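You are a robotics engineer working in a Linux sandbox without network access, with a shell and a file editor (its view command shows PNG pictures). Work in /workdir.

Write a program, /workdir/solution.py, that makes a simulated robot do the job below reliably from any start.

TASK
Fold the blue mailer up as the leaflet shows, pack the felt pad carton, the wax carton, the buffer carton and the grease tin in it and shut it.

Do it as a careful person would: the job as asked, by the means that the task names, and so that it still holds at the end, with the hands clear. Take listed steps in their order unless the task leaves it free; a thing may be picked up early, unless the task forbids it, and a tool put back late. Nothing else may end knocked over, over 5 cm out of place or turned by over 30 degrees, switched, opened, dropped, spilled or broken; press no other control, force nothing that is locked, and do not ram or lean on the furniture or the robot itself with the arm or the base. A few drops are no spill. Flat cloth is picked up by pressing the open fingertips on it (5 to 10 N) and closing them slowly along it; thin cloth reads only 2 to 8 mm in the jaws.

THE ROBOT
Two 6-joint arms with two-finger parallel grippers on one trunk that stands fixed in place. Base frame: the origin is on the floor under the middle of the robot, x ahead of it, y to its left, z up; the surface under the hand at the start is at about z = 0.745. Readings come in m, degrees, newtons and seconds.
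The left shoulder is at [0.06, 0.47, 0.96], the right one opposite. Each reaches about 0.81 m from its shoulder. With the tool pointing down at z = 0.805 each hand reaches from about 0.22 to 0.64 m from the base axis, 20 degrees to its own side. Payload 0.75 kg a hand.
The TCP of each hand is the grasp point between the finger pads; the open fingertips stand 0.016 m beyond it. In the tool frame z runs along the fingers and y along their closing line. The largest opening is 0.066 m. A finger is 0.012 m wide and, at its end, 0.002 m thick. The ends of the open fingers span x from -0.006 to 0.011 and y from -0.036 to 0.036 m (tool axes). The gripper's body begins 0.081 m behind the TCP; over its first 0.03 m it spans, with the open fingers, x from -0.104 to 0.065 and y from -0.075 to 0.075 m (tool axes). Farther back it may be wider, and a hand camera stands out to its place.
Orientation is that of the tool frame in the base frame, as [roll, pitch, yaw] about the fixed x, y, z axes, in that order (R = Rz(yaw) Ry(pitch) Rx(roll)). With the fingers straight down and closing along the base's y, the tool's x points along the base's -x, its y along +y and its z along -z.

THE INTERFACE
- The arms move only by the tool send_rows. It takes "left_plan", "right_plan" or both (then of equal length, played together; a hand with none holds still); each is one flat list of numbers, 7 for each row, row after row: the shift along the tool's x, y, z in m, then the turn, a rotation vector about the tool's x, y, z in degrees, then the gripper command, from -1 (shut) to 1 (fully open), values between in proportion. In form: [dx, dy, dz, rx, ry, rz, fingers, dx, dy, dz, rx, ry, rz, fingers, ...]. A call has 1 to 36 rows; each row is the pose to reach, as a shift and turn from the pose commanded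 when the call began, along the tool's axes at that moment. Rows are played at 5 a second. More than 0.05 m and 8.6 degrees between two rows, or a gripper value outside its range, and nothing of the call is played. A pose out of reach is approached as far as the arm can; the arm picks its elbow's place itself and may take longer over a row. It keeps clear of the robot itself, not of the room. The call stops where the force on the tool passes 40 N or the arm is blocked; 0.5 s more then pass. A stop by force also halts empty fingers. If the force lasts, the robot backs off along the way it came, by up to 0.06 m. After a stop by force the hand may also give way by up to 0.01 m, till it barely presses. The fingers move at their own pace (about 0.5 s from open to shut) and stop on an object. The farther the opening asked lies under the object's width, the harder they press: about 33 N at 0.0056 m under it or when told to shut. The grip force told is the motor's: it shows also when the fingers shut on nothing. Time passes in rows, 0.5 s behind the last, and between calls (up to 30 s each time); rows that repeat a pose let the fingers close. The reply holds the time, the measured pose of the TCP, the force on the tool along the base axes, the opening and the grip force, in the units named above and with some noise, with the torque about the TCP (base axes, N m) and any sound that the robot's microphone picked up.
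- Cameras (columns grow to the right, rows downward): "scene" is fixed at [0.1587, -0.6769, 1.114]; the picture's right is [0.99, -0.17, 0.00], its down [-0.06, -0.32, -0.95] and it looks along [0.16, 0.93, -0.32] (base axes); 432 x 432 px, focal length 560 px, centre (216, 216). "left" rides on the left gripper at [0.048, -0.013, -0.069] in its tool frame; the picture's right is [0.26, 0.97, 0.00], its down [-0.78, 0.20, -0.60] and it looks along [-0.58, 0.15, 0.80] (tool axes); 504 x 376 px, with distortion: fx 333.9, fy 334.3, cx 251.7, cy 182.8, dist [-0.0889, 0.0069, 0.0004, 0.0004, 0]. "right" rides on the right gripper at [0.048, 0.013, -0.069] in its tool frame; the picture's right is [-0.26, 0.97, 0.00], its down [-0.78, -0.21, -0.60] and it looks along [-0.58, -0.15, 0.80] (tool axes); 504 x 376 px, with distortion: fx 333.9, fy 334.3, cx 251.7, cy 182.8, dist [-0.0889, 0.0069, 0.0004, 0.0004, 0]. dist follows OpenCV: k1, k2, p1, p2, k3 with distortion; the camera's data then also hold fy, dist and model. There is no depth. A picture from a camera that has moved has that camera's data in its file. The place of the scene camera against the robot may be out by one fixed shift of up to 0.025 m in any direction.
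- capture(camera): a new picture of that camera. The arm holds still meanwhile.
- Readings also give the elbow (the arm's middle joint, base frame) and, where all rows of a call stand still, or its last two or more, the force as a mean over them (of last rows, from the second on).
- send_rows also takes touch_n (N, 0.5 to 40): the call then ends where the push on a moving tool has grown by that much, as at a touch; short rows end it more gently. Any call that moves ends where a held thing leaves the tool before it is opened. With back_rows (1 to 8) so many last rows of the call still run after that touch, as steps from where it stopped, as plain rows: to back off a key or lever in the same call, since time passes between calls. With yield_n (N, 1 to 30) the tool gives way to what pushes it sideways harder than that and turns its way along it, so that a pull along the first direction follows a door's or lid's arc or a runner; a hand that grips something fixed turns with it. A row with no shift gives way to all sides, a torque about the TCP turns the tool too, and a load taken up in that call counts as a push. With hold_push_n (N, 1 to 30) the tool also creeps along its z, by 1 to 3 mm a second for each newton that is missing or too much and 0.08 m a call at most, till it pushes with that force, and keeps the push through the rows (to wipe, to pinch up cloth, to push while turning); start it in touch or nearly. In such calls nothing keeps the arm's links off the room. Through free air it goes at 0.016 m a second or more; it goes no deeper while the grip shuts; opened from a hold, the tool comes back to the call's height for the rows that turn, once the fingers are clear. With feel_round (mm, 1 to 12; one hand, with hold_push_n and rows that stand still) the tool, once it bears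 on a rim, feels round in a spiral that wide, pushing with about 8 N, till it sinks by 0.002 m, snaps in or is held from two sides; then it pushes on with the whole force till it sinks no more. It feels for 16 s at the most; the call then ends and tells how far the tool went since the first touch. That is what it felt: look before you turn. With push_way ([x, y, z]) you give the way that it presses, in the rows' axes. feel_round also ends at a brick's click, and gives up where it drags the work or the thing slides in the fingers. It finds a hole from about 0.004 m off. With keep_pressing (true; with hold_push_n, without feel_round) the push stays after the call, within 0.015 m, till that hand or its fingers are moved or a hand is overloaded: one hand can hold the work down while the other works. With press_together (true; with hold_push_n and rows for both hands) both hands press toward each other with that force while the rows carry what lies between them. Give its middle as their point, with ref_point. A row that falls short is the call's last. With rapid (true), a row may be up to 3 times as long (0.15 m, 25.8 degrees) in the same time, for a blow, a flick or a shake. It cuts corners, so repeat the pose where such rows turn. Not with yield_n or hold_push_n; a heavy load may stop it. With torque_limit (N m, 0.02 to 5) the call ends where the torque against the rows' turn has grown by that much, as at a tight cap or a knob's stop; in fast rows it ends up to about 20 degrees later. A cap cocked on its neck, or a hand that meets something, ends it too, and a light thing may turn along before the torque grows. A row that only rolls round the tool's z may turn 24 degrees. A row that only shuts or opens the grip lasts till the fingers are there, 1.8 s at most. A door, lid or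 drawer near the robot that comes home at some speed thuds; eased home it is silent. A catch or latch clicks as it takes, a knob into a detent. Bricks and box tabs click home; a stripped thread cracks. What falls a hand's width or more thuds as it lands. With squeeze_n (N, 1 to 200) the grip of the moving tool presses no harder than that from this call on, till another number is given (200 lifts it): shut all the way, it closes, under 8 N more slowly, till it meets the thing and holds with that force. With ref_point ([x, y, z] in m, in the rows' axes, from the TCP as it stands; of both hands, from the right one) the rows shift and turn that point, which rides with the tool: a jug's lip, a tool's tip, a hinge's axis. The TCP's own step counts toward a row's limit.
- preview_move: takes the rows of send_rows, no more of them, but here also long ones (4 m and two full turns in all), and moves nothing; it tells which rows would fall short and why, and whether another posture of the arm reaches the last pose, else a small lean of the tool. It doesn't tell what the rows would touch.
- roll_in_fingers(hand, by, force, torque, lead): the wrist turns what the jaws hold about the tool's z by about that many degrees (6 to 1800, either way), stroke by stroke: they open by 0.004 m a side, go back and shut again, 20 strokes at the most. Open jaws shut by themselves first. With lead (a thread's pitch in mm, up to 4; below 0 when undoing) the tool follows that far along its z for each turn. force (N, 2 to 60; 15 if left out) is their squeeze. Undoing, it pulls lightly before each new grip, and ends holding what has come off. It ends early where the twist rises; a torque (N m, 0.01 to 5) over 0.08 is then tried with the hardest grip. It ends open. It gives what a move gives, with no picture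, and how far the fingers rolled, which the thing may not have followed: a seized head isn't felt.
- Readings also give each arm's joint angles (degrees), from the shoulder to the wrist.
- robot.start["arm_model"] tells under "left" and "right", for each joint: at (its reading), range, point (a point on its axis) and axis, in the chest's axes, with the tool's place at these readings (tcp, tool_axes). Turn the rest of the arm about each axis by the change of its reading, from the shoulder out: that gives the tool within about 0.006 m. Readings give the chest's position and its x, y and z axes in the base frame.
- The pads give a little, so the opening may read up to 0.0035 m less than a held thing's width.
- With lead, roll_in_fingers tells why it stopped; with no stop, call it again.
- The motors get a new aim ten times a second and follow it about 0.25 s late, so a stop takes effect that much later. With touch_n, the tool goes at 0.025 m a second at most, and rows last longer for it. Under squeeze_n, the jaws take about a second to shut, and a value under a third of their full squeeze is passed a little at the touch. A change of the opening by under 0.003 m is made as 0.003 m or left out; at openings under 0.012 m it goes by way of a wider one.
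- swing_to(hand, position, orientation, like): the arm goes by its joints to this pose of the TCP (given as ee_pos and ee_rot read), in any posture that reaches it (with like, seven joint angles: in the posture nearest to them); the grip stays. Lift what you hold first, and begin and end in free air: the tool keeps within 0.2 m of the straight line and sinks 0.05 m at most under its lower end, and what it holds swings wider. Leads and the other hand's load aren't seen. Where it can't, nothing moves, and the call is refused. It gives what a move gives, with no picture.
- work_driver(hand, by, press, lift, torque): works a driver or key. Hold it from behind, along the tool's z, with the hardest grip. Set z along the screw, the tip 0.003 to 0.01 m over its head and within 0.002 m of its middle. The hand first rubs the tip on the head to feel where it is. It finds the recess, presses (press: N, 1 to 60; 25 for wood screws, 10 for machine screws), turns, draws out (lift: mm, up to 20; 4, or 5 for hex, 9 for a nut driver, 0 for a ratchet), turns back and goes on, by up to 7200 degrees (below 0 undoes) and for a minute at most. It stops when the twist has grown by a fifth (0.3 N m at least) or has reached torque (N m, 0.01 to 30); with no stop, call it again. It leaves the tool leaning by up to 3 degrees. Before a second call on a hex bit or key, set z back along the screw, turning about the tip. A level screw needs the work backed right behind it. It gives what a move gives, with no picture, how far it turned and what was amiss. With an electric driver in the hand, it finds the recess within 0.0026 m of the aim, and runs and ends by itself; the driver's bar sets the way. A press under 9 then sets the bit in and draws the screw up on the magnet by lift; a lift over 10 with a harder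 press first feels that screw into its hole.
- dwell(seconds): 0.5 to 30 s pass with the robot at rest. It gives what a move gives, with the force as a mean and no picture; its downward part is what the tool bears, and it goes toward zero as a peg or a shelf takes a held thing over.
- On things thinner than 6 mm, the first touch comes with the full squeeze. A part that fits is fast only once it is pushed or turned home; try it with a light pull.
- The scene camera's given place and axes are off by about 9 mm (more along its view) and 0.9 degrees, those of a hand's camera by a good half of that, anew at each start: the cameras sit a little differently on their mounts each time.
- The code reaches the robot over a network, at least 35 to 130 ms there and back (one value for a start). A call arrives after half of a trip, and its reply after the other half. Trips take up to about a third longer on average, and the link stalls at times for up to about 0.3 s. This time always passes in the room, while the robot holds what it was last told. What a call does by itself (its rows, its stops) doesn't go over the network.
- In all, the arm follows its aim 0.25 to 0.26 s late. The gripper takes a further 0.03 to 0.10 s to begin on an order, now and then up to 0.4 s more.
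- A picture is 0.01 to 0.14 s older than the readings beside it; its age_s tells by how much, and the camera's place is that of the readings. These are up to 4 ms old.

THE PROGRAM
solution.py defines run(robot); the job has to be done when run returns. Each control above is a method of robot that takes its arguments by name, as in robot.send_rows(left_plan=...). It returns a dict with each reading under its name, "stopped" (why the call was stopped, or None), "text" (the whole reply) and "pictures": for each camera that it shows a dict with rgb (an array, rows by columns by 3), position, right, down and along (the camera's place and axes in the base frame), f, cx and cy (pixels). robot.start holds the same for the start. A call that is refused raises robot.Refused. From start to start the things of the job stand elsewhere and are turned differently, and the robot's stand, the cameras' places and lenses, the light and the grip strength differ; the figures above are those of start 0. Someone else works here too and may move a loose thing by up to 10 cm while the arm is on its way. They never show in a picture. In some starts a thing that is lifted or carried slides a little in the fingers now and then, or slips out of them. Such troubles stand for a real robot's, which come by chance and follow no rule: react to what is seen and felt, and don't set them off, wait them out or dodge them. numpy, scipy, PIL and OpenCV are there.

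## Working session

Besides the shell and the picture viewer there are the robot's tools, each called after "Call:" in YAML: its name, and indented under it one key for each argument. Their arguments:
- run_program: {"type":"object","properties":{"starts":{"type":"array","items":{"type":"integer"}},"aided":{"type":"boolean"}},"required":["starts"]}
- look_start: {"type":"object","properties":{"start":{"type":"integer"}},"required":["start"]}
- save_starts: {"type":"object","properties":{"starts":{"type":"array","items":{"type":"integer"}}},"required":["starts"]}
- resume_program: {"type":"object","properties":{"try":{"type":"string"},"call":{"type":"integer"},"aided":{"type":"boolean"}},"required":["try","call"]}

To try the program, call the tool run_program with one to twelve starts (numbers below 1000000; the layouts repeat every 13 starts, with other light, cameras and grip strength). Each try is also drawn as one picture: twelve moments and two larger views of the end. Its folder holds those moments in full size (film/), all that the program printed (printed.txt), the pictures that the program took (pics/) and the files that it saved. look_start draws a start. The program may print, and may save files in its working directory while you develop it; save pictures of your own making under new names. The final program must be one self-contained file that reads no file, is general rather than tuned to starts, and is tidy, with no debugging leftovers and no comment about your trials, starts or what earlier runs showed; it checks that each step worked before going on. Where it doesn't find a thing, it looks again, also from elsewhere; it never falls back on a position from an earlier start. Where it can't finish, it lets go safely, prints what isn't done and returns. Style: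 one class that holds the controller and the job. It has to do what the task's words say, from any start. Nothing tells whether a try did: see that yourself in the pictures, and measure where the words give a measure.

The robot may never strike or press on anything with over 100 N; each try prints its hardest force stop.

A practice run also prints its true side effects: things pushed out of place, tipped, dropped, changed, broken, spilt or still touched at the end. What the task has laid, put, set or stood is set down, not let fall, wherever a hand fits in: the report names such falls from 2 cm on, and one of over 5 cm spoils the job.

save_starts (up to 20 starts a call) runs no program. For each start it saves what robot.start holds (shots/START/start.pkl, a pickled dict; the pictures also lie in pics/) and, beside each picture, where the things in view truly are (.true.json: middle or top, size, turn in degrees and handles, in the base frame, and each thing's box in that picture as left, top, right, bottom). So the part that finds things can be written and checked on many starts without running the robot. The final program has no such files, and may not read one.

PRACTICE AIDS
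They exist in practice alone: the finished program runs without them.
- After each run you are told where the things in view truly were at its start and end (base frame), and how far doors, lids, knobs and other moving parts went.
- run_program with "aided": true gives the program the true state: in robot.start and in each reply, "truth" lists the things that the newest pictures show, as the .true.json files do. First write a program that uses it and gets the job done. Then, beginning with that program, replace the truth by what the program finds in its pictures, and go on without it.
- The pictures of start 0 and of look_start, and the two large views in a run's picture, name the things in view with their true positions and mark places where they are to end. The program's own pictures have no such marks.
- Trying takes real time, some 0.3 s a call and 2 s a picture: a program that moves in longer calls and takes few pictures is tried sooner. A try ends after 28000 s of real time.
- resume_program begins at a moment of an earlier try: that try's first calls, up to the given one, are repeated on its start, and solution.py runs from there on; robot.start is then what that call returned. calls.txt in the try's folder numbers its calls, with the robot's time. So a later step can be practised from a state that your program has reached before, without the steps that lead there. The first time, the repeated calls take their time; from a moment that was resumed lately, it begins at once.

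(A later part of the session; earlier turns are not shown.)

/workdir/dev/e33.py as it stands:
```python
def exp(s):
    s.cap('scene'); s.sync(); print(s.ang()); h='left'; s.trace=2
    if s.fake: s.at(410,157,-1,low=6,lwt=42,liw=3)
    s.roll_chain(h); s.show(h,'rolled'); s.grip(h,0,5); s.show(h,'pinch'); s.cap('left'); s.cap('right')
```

```bash
cd /workdir; ls; ls s dev; wc -l s/*.py dev/devx.py dev/e33.py
```

```text
dev
pics
runs
s
shots
solution.py
start0
dev:
base.py
cam.py
ctl.py
devx.py
dry.py
dry2.py
e1.py
e10.py
e11.py
e12.py
e13.py
e14.py
e15.py
e16.py
e17.py
e18.py
e19.py
e2.py
e20.py
e21.py
e22.py
e23.py
e24.py
e25.py
e26.py
e27.py
e28.py
e29.py
e3.py
e30.py
e31.py
e32.py
e33.py
e4.py
e5.py
e6.py
e7.py
e8.py
e9.py
errfit.py
g1.py
geo.py
kin.py
lay.py
mk.sh
mk2.sh
old_job_T.py
old_job_fork.py
outline.py
outline2.py
p.sh
sheet.py
srch.py
sysid.py
true4.py

s:
00_head.py
10_init.py
20_geometry.py
30_motion.py
40_plan.py
50_job.py
   55 s/00_head.py
   23 s/10_init.py
  144 s/20_geometry.py
  111 s/30_motion.py
  106 s/40_plan.py
  203 s/50_job.py
   85 dev/devx.py
    4 dev/e33.py
  731 total
```

```bash
cd /workdir; cat s/00_head.py s/10_init.py s/20_geometry.py
```

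```text
"""Folds a roll-end mailer, packs four goods in it and shuts it.

Lengths are in mm, angles in degrees, forces in N. The mailer's frame has u toward the lid, v to the left
and z up from the table. A panel's angle is 0 when it lies flat in its parent's plane and 90 when folded.
"""
import re

import cv2
import numpy as np
from scipy.optimize import least_squares
from scipy.sparse.csgraph import dijkstra
from scipy.spatial import cKDTree
from scipy.spatial.transform import Rotation

HANDS = ("left", "right")
SIDE = {"left": 1, "right": -1}
TABLE = 745.0
CARD = 3.0
OPEN = 66.0

# The arms: shoulder places, joint ranges, and how the joints give under weight, friction and load.
SHOULDER = {"left": np.array([60.0, 470, 960]), "right": np.array([60.0, -470, 960])}
JOINT_RANGE = np.array([[-175, -104, 2, -175, 0, -175], [175, 70, 178, 175, 126, 175]])
STIFFNESS = np.radians([92, 265, 227, 37, 37, 15]) * 1000
FRICTION = np.array([0.22, 0.53, 0.43, 0.2, 0.15, 0.2])
SAG = np.array([0, 0.145, 0.13, 0.75, 0.6, 0]) / 1000
PLATFORM = (172, 840)

# The gripper behind its fingers, as boxes in the tool frame: lowest and highest corner.
HAND_BOXES = np.array([[[-33, -75, -111], [33, 75, -81]], [[-112, -22, -140], [-33, 22, -96]],
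                       [[30, -30, -105], [65, 30, -64]], [[-35, -35, -235], [35, 35, -111]]], "f")

# The blank. Each panel: parent, a point of its hinge, its direction away from the hinge, its outline.
EAR = [(63, 100), (124.5, 100), (122.4, 132.2), (108.7, 157.3), (67, 157.3), (63, 155.3)]
PANELS = {
    "base": (None, (0, 0), (0, 0), [(-61.5, -103.4), (61.5, -103.4), (61.5, 103.4), (-61.5, 103.4)]),
    "front wall": ("base", (-61.5, 0), (-1, 0), [(-61.5, 100), (-126.4, 100), (-126.4, 10), (-119.4, 7),
                   (-116.5, 0), (-119.4, -7), (-126.4, -10), (-126.4, -100), (-61.5, -100)]),
    "back wall": ("base", (61.5, 0), (1, 0), [(61.5, -100), (126.3, -100), (126.3, 100), (61.5, 100)]),
    "lid": ("back wall", (126.3, 0), (1, 0), [(126.3, -92), (246.3, -92), (246.3, 92), (126.3, 92)]),
    "flap": ("lid", (246.3, 0), (1, 0), [(246.3, 87), (285.3, 87), (295.2, 83.7), (302.4, 75.4), (304.5, 65),
             (304.5, -65), (302.4, -75.4), (295.2, -83.7), (285.3, -87), (246.3, -87)])}
for side, sign in SIDE.items():
    for name, parent, hinge, outline in (
            ("front ear", "front wall", 100, [(-u, v) for u, v in EAR]),
            ("back ear", "back wall", 100, EAR),
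            ("wing", "lid", 92, [(129.2, 92), (239.5, 92), (219.9, 147.7), (180.1, 147.8), (157.6, 133.3),
                                 (142, 119.1), (133.3, 105.7)]),
            ("outer wall", "base", 103.4, [(-63, 103.4), (63, 103.4), (63, 168.3), (-63, 168.3)]),
            ("wall top", f"{side} outer wall", 168.3, [(-59, 168.3), (59, 168.3), (59, 175), (-59, 175)]),
            ("inner wall", f"{side} wall top", 175, [(-59, 175), (59, 175), (55.9, 238.6), (-55.9, 238.6)])):
        PANELS[f"{side} {name}"] = (parent, (0, sign * hinge), (0, sign), [(u, sign * v) for u, v in outline])


class MailerPacker:
    def __init__(self, robot):
        self.robot = robot
        self.last = robot.start
        self.random = np.random.default_rng(0)
        self.offset = {hand: np.zeros(6) for hand in HANDS}
        self.shift = {hand: np.zeros(3) for hand in HANDS}
        self.bias = {hand: np.zeros(6) for hand in HANDS}
        self.slack = {hand: np.zeros(6) for hand in HANDS}
        self.force = {hand: np.zeros(3) for hand in HANDS}
        self.opening = {hand: OPEN for hand in HANDS}
        self.sent = {hand: self.read_pose(hand) for hand in HANDS}
        self.joints = {hand: self.read_joints(hand) for hand in HANDS}
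        self.place = np.zeros(3)
        self.angles = dict.fromkeys(PANELS, 0.0)
        self.obstacles = {}
        self.carried = None
        self.panel_points = {name: self.fill(panel[3]) for name, panel in PANELS.items()}
        self.hand_points = self.hand_surface()
        leans = [(x, y) for x in range(-60, 61, 10) for y in range(-60, 61, 10) if np.hypot(x, y) <= 61]
        self.turns = np.array([self.lean(np.degrees(np.arctan2(y, x)), np.hypot(x, y), 0)
                               @ self.about(2, np.degrees(np.arctan2(y, x)) + spin)
                               for x, y in leans for spin in range(0, 360, 15)])

    # ---- geometry ----

    @staticmethod
    def about(axis, angle):
        """Rotation matrices about the x, y or z axis (0, 1, 2)."""
        angle = np.radians(angle)
        i, j = (axis + 1) % 3, (axis + 2) % 3
        turn = np.zeros(np.shape(angle) + (3, 3))
        turn[..., axis, axis] = 1
        turn[..., i, i] = turn[..., j, j] = np.cos(angle)
        turn[..., j, i], turn[..., i, j] = np.sin(angle), -np.sin(angle)
        return turn

    def lean(self, toward, tilt, roll):
        """A tool whose fingers lean from straight down toward a heading; at roll 0 its camera leads."""
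        return self.about(2, toward) @ self.about(1, -np.asarray(tilt)) @ self.about(2, roll) * [1, -1, -1]

    def links(self, hand, joints):
        """The TCP, the tool's axes, and the origin and frame of each joint."""
        q = np.moveaxis(joints, -1, 0)
        sign = -SIDE[hand]
        frames = [self.about(2, sign * q[0])]
        for axis, angle in ((1, q[1]), (1, q[2] - 90), (0, sign * q[3]), (1, q[4]), (0, sign * q[5])):
            frames.append(frames[-1] @ self.about(axis, angle))
        elbow = SHOULDER[hand] + frames[1] @ [59.55, 0, 300]
        wrist = elbow + frames[2] @ [300, 0, 0]
        origins = [SHOULDER[hand], SHOULDER[hand], elbow, wrist, wrist, wrist]
        return wrist + frames[5] @ [200, 0, 0], frames[5] @ self.about(1, 90), origins, frames

    def pose_of(self, hand, joints):
        """Where the tool truly is when the joints read so."""
        position, axes = self.links(hand, joints + self.offset[hand])[:2]
        return position + self.shift[hand], axes

    def joints_for(self, hand, position, axes):
        """The joint readings at which the tool truly has this pose; NaN where it is out of reach."""
        wrist = position - self.shift[hand] - 200 * axes[..., 2] - SHOULDER[hand]
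        x, y, z = np.moveaxis(wrist, -1, 0)
        span, upper = np.linalg.norm(wrist, axis=-1), np.hypot(59.55, 300)
        span = np.where(span < upper + 299, span, np.nan)
        waist, rise = np.degrees(np.arctan2(y, x)), np.degrees(np.arctan2(z, np.hypot(x, y)))
        lift = np.degrees(np.arccos(np.clip((upper ** 2 + span ** 2 - 300 ** 2) / (2 * upper * span), -1, 1)))
        drop = np.degrees(np.arccos(np.clip((300 ** 2 + span ** 2 - upper ** 2) / (600 * span), -1, 1)))
        shoulder = np.degrees(np.arctan2(300, 59.55)) - rise - lift
        rest = self.about(1, rise - drop) @ self.about(2, -waist) @ axes @ self.about(1, -90)
        forearm, pitch, roll = np.degrees([np.arctan2(rest[..., 1, 0], -rest[..., 2, 0]),
                                           np.arccos(np.clip(rest[..., 0, 0], -1, 1)),
                                           np.arctan2(rest[..., 0, 1], rest[..., 0, 2])])
        sign = -SIDE[hand]
        return np.stack([sign * waist, shoulder, drop - rise - shoulder + 90, sign * forearm, pitch, sign * roll],
                        -1) - self.offset[hand]

    def to_base(self, points, place=None):
        """Points of the mailer's frame in the robot's base frame."""
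        x, y, heading = self.place if place is None else place
        return np.asarray(points, float) @ self.about(2, heading).T + [x, y, TABLE]

    def to_mailer(self, points):
        return (np.asarray(points, float) - [*self.place[:2], TABLE]) @ self.about(2, self.place[2])

    def fold(self, angles):
        """For each panel, the turn and shift that take it from the flat blank to its folded place."""
        frames = {"base": (np.eye(3), np.zeros(3))}
        for name, (parent, hinge, (du, dv), _) in list(PANELS.items())[1:]:
            own = self.about(0, dv * angles[name]) if dv else self.about(1, -du * angles[name])
            hinge = np.array([*hinge, CARD / 2])
            turn, shift = frames[parent]
            frames[name] = (turn @ own, turn @ (hinge - own @ hinge) + shift)
        return frames

    def underside(self, name, u, v, angles):
        """The folded place of a point on a panel's underside, and the way in which a push there folds it."""
        turn, shift = self.fold({**self.angles, **angles})[name]
        return turn @ [u, v, 0] + shift, turn[:, 2]

    @staticmethod
    def fill(outline):
        """Points along a panel's outline and over its middle plane."""
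        outline = np.array(outline, "f")
        (u0, v0), (u1, v1) = outline.min(0), outline.max(0)
        points = [(u, v) for u in np.arange(u0 + 6, u1, 12) for v in np.arange(v0 + 6, v1, 12)
                  if cv2.pointPolygonTest(outline, (float(u), float(v)), False) > 0]
        for a, b in zip(outline, np.roll(outline, 1, 0)):
            points += list(np.linspace(a, b, int(np.linalg.norm(a - b) / 6) + 1, endpoint=False))
        return np.c_[points, np.full(len(points), CARD / 2)]

    @staticmethod
    def hand_distance(x, y, z, opening):
        """How far points of the tool frame lie from the fingers and from the rest of the gripper."""
        back = 16 - z
        taper = np.clip(back, 0, 60)
        across = np.abs(y) - np.float32(opening / 2)
        fingers = np.maximum(np.maximum(-back, back - 97), np.maximum(
            0.93 * (np.abs(x - 2) - 6 - 0.367 * taper),
            np.maximum(0.91 * (across - 2 - 0.45 * taper), 0.1 * taper - across)))
        body = np.inf
        for low, high in HAND_BOXES:
            (cx, cy, cz), (hx, hy, hz) = (low + high) / 2, (high - low) / 2
            body = np.minimum(body, np.maximum(np.maximum(np.abs(x - cx) - hx, np.abs(y - cy) - hy),
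                                               np.abs(z - cz) - hz))
        return fingers, body

    def hand_surface(self):
        """Points on the gripper's body, and on one finger of the shut gripper, in the tool frame."""
        body = np.vstack([np.stack(np.meshgrid(*[np.linspace(a, b, int((b - a) / 22) + 2) for a, b in box.T]),
                                   -1).reshape(-1, 3) for box in HAND_BOXES])
        finger = [(2 + x * (6 + 0.367 * min(back, 60)), y * (2 + 0.45 * min(back, 60)), 16 - back)
                  for back in range(0, 97, 12) for x in (-1, 0, 1) for y in (0, 1)]
        return body, np.array(finger)

    def hand_cloud(self, position, axes, opening):
        body, finger = self.hand_points
        finger = finger + [0, opening / 2, 0]
        return np.vstack([body, finger, finger * [1, -1, 1]]) @ axes.T + position

    def surroundings(self, hand, angles=None, touch=()):
        """Points, in the base frame, on all that a hand has to keep clear of, and on what it may touch."""
        other = HANDS[hand == "left"]
        clouds = {**self.obstacles, other: self.hand_cloud(*self.pose_of(other, self.read_joints(other)), self.opening[other])}
        for name, (turn, shift) in self.fold({**self.angles, **(angles or {})}).items():
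            points = self.panel_points[name] @ turn.T + shift
            clouds[name] = self.to_base(points[points[:, 2] > 2 * CARD])
        return (np.vstack([points for name, points in clouds.items() if name not in touch]),
                np.vstack([np.zeros((0, 3))] + [clouds[name] for name in touch if name in clouds]))

    def room(self, hand, joints, opening, clouds):
        """For arm postures: the gap round the fingers, round the rest, and from fingers to what they may touch."""
        position, axes, origins, _ = self.links(hand, joints + self.offset[hand])
        position = position + self.shift[hand]
        corners = axes @ self.hand_points[0].T + position[:, :, None]
        body = np.minimum(corners[:, 2] - TABLE - CARD,
                          np.maximum(corners[:, 0] - PLATFORM[0], corners[:, 2] - PLATFORM[1])).min(1)
        forearm = origins[3] + np.array([0, 0.2, 0.4, 0.6])[:, None, None] * (origins[2] - origins[3])
        body = np.minimum(body, cKDTree(np.vstack(clouds)).query(forearm)[0].min(0) - 45)
        gaps = []
        for points in clouds:
            points = points[cKDTree(position - 100 * axes[..., 2]).query(points, distance_upper_bound=170)[0] < 170]
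            local = [points.astype("f") @ axes[..., k].T.astype("f") - (position * axes[..., k]).sum(1).astype("f")
                     for k in range(3)]
            near, rest = (gap.min(0, initial=99) - CARD / 2 for gap in self.hand_distance(*local, opening))
            gaps.append(near)
            body = np.minimum(body, rest)
        return gaps[0], body, gaps[1]
```

```bash
cd /workdir; cat s/30_motion.py s/40_plan.py
```

```text
    # ---- moving the arms ----

    @staticmethod
    def other(hand):
        return HANDS[hand == "left"]

    def read_pose(self, hand):
        return (np.array(self.last[f"{hand}_ee_pos"]) * 1000,
                Rotation.from_euler("xyz", self.last[f"{hand}_ee_rot"], degrees=True).as_matrix())

    def read_joints(self, hand):
        """The joint readings, taken from the tool's pose, which is told more finely."""
        position, axes = self.read_pose(hand)
        return self.joints_for(hand, position + self.shift[hand], axes) + self.offset[hand]

    def fingertip(self, hand, finger=0):
        """Where the end of a finger (-1, 1), or the middle between both, now is in the mailer's frame."""
        position, axes = self.pose_of(hand, self.read_joints(hand))
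        return self.to_mailer(position + axes @ [2, finger * self.last[f"{hand}_width"] * 500, 16])

    def aim(self, hand, joints, force):
        """The pose to command so that the soft joints come to these readings while the tool pushes so."""
        position, axes, origins, frames = self.links(hand, joints)
        sign = -SIDE[hand]
        pivots = [frame[:, k] * s for frame, k, s in zip(frames, (2, 1, 1, 0, 1, 0), (sign, 1, 1, sign, 1, sign))]
        masses = ((0.79, origins[1] + frames[1] @ [20, 0, 230]), (0.32, origins[2] + frames[2] @ [105, 0, 0]),
                  (0.41, origins[2] + frames[2] @ [250, 0, 0]), (0.115, origins[3] + frames[4] @ [46, 0, 10]),
                  (0.6, position + axes @ [-25, 0, -95]))
        weight = [sum(np.cross(centre - origins[j], [0, 0, -9.81 * mass]) @ pivots[j]
                      for mass, centre in masses[max(j - 1, 0):]) for j in range(6)]
        load = (np.cross(pivots, position - np.array(origins)) @ force) / STIFFNESS
        return self.links(hand, joints - SAG * weight + FRICTION * self.slack[hand] + load + self.bias[hand])[:2]

    def play(self, hand, rows, rest=1, **how):
        """Sends rows of joint readings, opening and force to one arm; a stop on the way raises RuntimeError."""
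        rows = rows + rows[-1:] * rest
        while rows:
            origin, frame = previous = self.sent[hand]
            plan, batch, turned = [], [], np.zeros(3)
            while rows and len(plan) < 36 and np.linalg.norm(turned) < 85:
                joints, opening, force = rows[0]
                self.slack[hand] = np.clip(self.slack[hand] + (joints - self.joints[hand]) / 0.15, -1, 1)
                self.joints[hand], self.opening[hand], self.force[hand] = rows[0]
                position, axes = self.aim(hand, joints, force)
                turn = Rotation.from_matrix(previous[1].T @ axes).as_rotvec(degrees=True)
                share = 1 / max(1, np.linalg.norm(position - previous[0]) / 48, np.linalg.norm(turn) / 7.6)
                previous = (previous[0] + share * (position - previous[0]),
                            previous[1] @ Rotation.from_rotvec(share * turn, degrees=True).as_matrix())
                turned = Rotation.from_matrix(frame.T @ previous[1]).as_rotvec(degrees=True)
                plan.append([*(frame.T @ (previous[0] - origin) / 1000), *turned, opening / 33 - 1])
                batch.append(rows[0])
                rows = rows[int(share == 1):]
            self.last = self.robot.send_rows(**{f"{hand}_plan": np.ravel(plan).tolist()}, **how)
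            self.sent[hand] = previous
            stopped = self.last["stopped"] or ("out of reach" if "out of reach" in self.last["text"] else None)
            if stopped:
                aims = {each: (self.joints[each], self.opening[each], self.force[each]) for each in HANDS}
                for each in HANDS:
                    self.anchor(each)
                if "left the tool" not in stopped or self.carried:
                    raise RuntimeError(f"the {hand} arm was stopped: {stopped}")
                self.play(self.other(hand), [aims[self.other(hand)]], 0)
                rows = batch[int(re.search(r"row (\d+)", stopped)[1]) - 1:] + rows

    def anchor(self, hand):
        """Commands a hand to stay where it is, without a push: after a stop its command is not known."""
        self.joints[hand], self.force[hand], self.slack[hand] = self.read_joints(hand), np.zeros(3), np.zeros(6)
        position, axes = self.sent[hand] = self.aim(hand, self.joints[hand], self.force[hand])
        self.last = self.robot.swing_to(
            hand=hand, position=(position / 1000).tolist(), like=np.insert(self.joints[hand], 2, 0).tolist(),
            orientation=Rotation.from_matrix(axes).as_euler("xyz", degrees=True).tolist())

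    def grip(self, hand, opening, rest=2, squeeze=200):
        """Moves the fingers only."""
        self.play(hand, [(self.joints[hand], opening, self.force[hand])], rest, squeeze_n=squeeze)

    def follow(self, hand, targets, pace=12, rest=1):
        """Moves the TCP along straight lines through (position, axes, opening, force), at pace mm a row."""
        rows = []
        start = (*self.pose_of(hand, self.joints[hand]), self.opening[hand], self.force[hand])
        for target in targets:
            turn = Rotation.from_matrix(start[1].T @ target[1]).as_rotvec()
            count = int(max(np.linalg.norm(target[0] - start[0]) / pace, np.degrees(np.linalg.norm(turn)) / 6)) + 1
            for share in np.arange(1, count + 1) / count:
                position, _, opening, force = (a + share * (b - a) for a, b in zip(start, target))
                axes = start[1] @ Rotation.from_rotvec(share * turn).as_matrix()
                rows.append((self.joints_for(hand, position, axes), opening, force))
            start = target
        joints = np.array([self.joints[hand]] + [row[0] for row in rows])
        if not np.abs(np.diff(joints, axis=0)).max() < 60:
            raise RuntimeError(f"the {hand} arm cannot follow its way")
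        self.play(hand, rows, rest)

    def nudge(self, hand, by=(0, 0, 0), opening=None, force=None, **how):
        """Shifts the hand along the mailer's axes, and changes its opening or its push."""
        position, axes = self.pose_of(hand, self.joints[hand])
        turn = self.about(2, self.place[2])
        self.follow(hand, [(position + turn @ by, axes, self.opening[hand] if opening is None else opening,
                            self.force[hand] if force is None else turn @ force)], **how)

    def settle(self, hand):
        """Trims the aim of a hand in free air till it stands where it should."""
        for _ in range(4):
            wanted, found = self.joints[hand], self.read_joints(hand)
            if np.linalg.norm(self.pose_of(hand, wanted)[0] - self.pose_of(hand, found)[0]) < 0.8:
                break
            error = np.where(np.abs(wanted - found) > 0.06, wanted - found, 0)
            self.bias[hand] += 0.7 * error * (np.abs(self.slack[hand]) > 0.5)
            self.slack[hand] = np.where(error != 0, np.sign(error), self.slack[hand])
            self.play(hand, [(wanted, self.opening[hand], self.force[hand])])

    # ---- planning ----

    def stage(self, point, turns, opening=0.0, finger=0, push=None, force=(0, 0, 0), touch=(), angles=None, back=0,
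              facing=0.35):
        """One stop on a hand's way: the tool poses to choose from that put a fingertip at a point.

        All is in the mailer's frame. finger is 0 for the middle, or a direction for the finger lying that way.
        With push, the tip's face that looks that way comes to the point. back draws the hand back along its fingers.
        """
        turns = np.reshape(turns, (-1, 3, 3))
        tips, cost = turns @ [2, 0, 16 + back], 0
        if np.any(finger):
            tips = tips + turns[..., 1] * np.sign(turns[..., 1] @ finger)[:, None] * (opening / 2 + 1)
        if push is not None:
            depth = np.abs(push @ turns[..., :2]) @ [6, 1 if np.any(finger) else opening / 2 + 2]
            tips = tips + depth[:, None] * push
            cost = (np.maximum(facing - turns[..., 2] @ push, 0) / 0.07) ** 2
        heading = self.about(2, self.place[2])
        return dict(position=self.to_base(point - tips), axes=heading @ turns, opening=opening,
                    force=heading @ force, touch=touch, angles=angles, cost=cost)

    def choose(self, hand, stages, onward=False):
        """The cheapest run of tool poses through the stages: clear of things, off the joints' ends, smooth."""
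        before, total, trail = self.joints[hand][None], np.zeros(1), []
        for stage in stages:
            joints = self.joints_for(hand, stage["position"], stage["axes"])
            margin = np.minimum(joints - JOINT_RANGE[0] - [0, 0, 0, 0, 6, 0], JOINT_RANGE[1] - joints).min(1)
            kept = np.flatnonzero(margin > 3)
            if not len(kept):
                raise RuntimeError(f"the {hand} arm cannot reach there")
            joints = joints[kept]
            fingers, body, touched = self.room(hand, joints, stage["opening"],
                                               self.surroundings(hand, stage["angles"], stage["touch"]))
            cost = sum((np.maximum(wanted - gap, 0) / scale) ** 2 for gap, wanted, scale in (
                (fingers, 8, 3), (body, 20, 5), (touched, 0, 2), (margin[kept], 15, 5)))
            cost = cost + np.broadcast_to(stage["cost"], len(margin))[kept]
            steps = joints[:, None] - before[None]
            steps = (steps ** 2).sum(-1)
            steps = total + (steps / 200 + (steps / 1200) ** 3 if trail or onward else np.sqrt(steps) / 100)
            total, before = cost + steps.min(1), joints
            trail.append((kept, steps.argmin(1), np.minimum(fingers + 5, body)))
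        index, way, gaps = total.argmin(), [], []
        for stage, (kept, parents, gap) in zip(stages[::-1], trail[::-1]):
            way.insert(0, (stage["position"][kept[index]], stage["axes"][kept[index]], stage["opening"], stage["force"]))
            gaps.insert(0, gap[index])
            index = parents[index]
        self.note(hand, way, gaps, total.min())
        return way

    def travel(self, hand, target):
        """Takes the hand through free air to a pose, round whatever stands in the way."""
        position, axes, opening = target[:3]
        ends = np.array([self.joints[hand], self.joints_for(hand, position, axes)])
        clouds = self.surroundings(hand)

        def gap(joints):
            fingers, body, _ = self.room(hand, joints, max(opening, self.opening[hand]), clouds)
            tips, tools = self.pose_of(hand, joints)
            height = tips[:, 2] + 16 * tools[:, 2, 2] - opening / 2 * np.abs(tools[:, 2, 1]) - TABLE
            return np.minimum(np.minimum(fingers, body), height)

        def line(a, b):
            return np.linspace(a, b, int(np.abs((b - a) * [2, 2, 1.5, 1, 1, 0.7]).max() / 4) + 2)

        shares = self.random.uniform(-0.1, 1.1, (300, 1))
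        nodes = ends[0] + shares * (ends[1] - ends[0]) + self.random.normal(size=(300, 6)) * [15, 15, 15, 20, 20, 30]
        tips, tools = self.pose_of(hand, ends)
        backed = [self.joints_for(hand, tips - out * tools[..., 2] + [0, 0, up], tools)
                  for out, up in ((40, 0), (0, 40), (60, 60), (120, 0), (0, 140))]
        nodes = np.vstack([*backed, nodes - [0, 15, 0, 0, 0, 0]])
        nodes = nodes[((nodes > JOINT_RANGE[0] + [5, 5, 5, 5, 15, 5]) & (nodes < JOINT_RANGE[1] - 5)).all(1)]
        nodes = np.vstack([ends, nodes[gap(nodes) > 25]])
        lengths = np.linalg.norm((nodes[:, None] - nodes[None]) * [2, 2, 1.5, 1, 1, 0.7], axis=-1) + 5
        allowed, checked = np.minimum(np.r_[gap(ends) - 2, np.full(len(nodes) - 2, 20)], 20), set()
        while True:
            parents = dijkstra(lengths, False, 1, return_predecessors=True)[1]
            route = [0]
            while route[-1] != 1:
                route.append(parents[route[-1]])
            legs = [leg for leg in zip(route, route[1:]) if leg not in checked]
            if not legs or len(checked) > 400:
                break
            for a, b in legs:
                joints = line(nodes[a], nodes[b])
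                steps = np.arange(len(joints))
                short = np.minimum(np.minimum(allowed[a] + steps, allowed[b] + steps[::-1]), 20) - gap(joints)
                lengths[a, b] = lengths[b, a] = lengths[a, b] + 100 * max(short.max(), 0)
                checked.add((a, b))
        joints = np.vstack([line(nodes[a], nodes[b])[1:] for a, b in zip(route, route[1:])])
        self.play(hand, [(row, opening, np.zeros(3)) for row in joints[::-1][::2][::-1]])

    def leaning(self, toward, spread=90, tilts=(0, 61)):
        """The tool turns whose fingers lean within a range of tilts and near a heading."""
        fingers = self.turns[:, :, 2]
        tilt = np.degrees(np.arccos(np.clip(-fingers[:, 2], -1, 1)))
        aside = (np.degrees(np.arctan2(fingers[:, 1], fingers[:, 0])) - toward + 180) % 360 - 180
        return self.turns[(tilt >= tilts[0] - 0.1) & (tilt <= tilts[1] + 0.1) & ((np.abs(aside) <= spread) | (tilt < 1))]

    def forking(self, toward, tilts, sways=(0,), twists=(0,)):
        """The tool turns whose closing line runs toward a heading, tilted along it and swayed about it."""
        return np.array([self.about(2, toward + twist) @ self.about(1, -tilt) @ self.about(0, sway) @ self.lean(0, 0, roll)
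                         for twist in twists for tilt in tilts for sway in sways for roll in (90, -90)])

    def note(self, *what):
        pass
```

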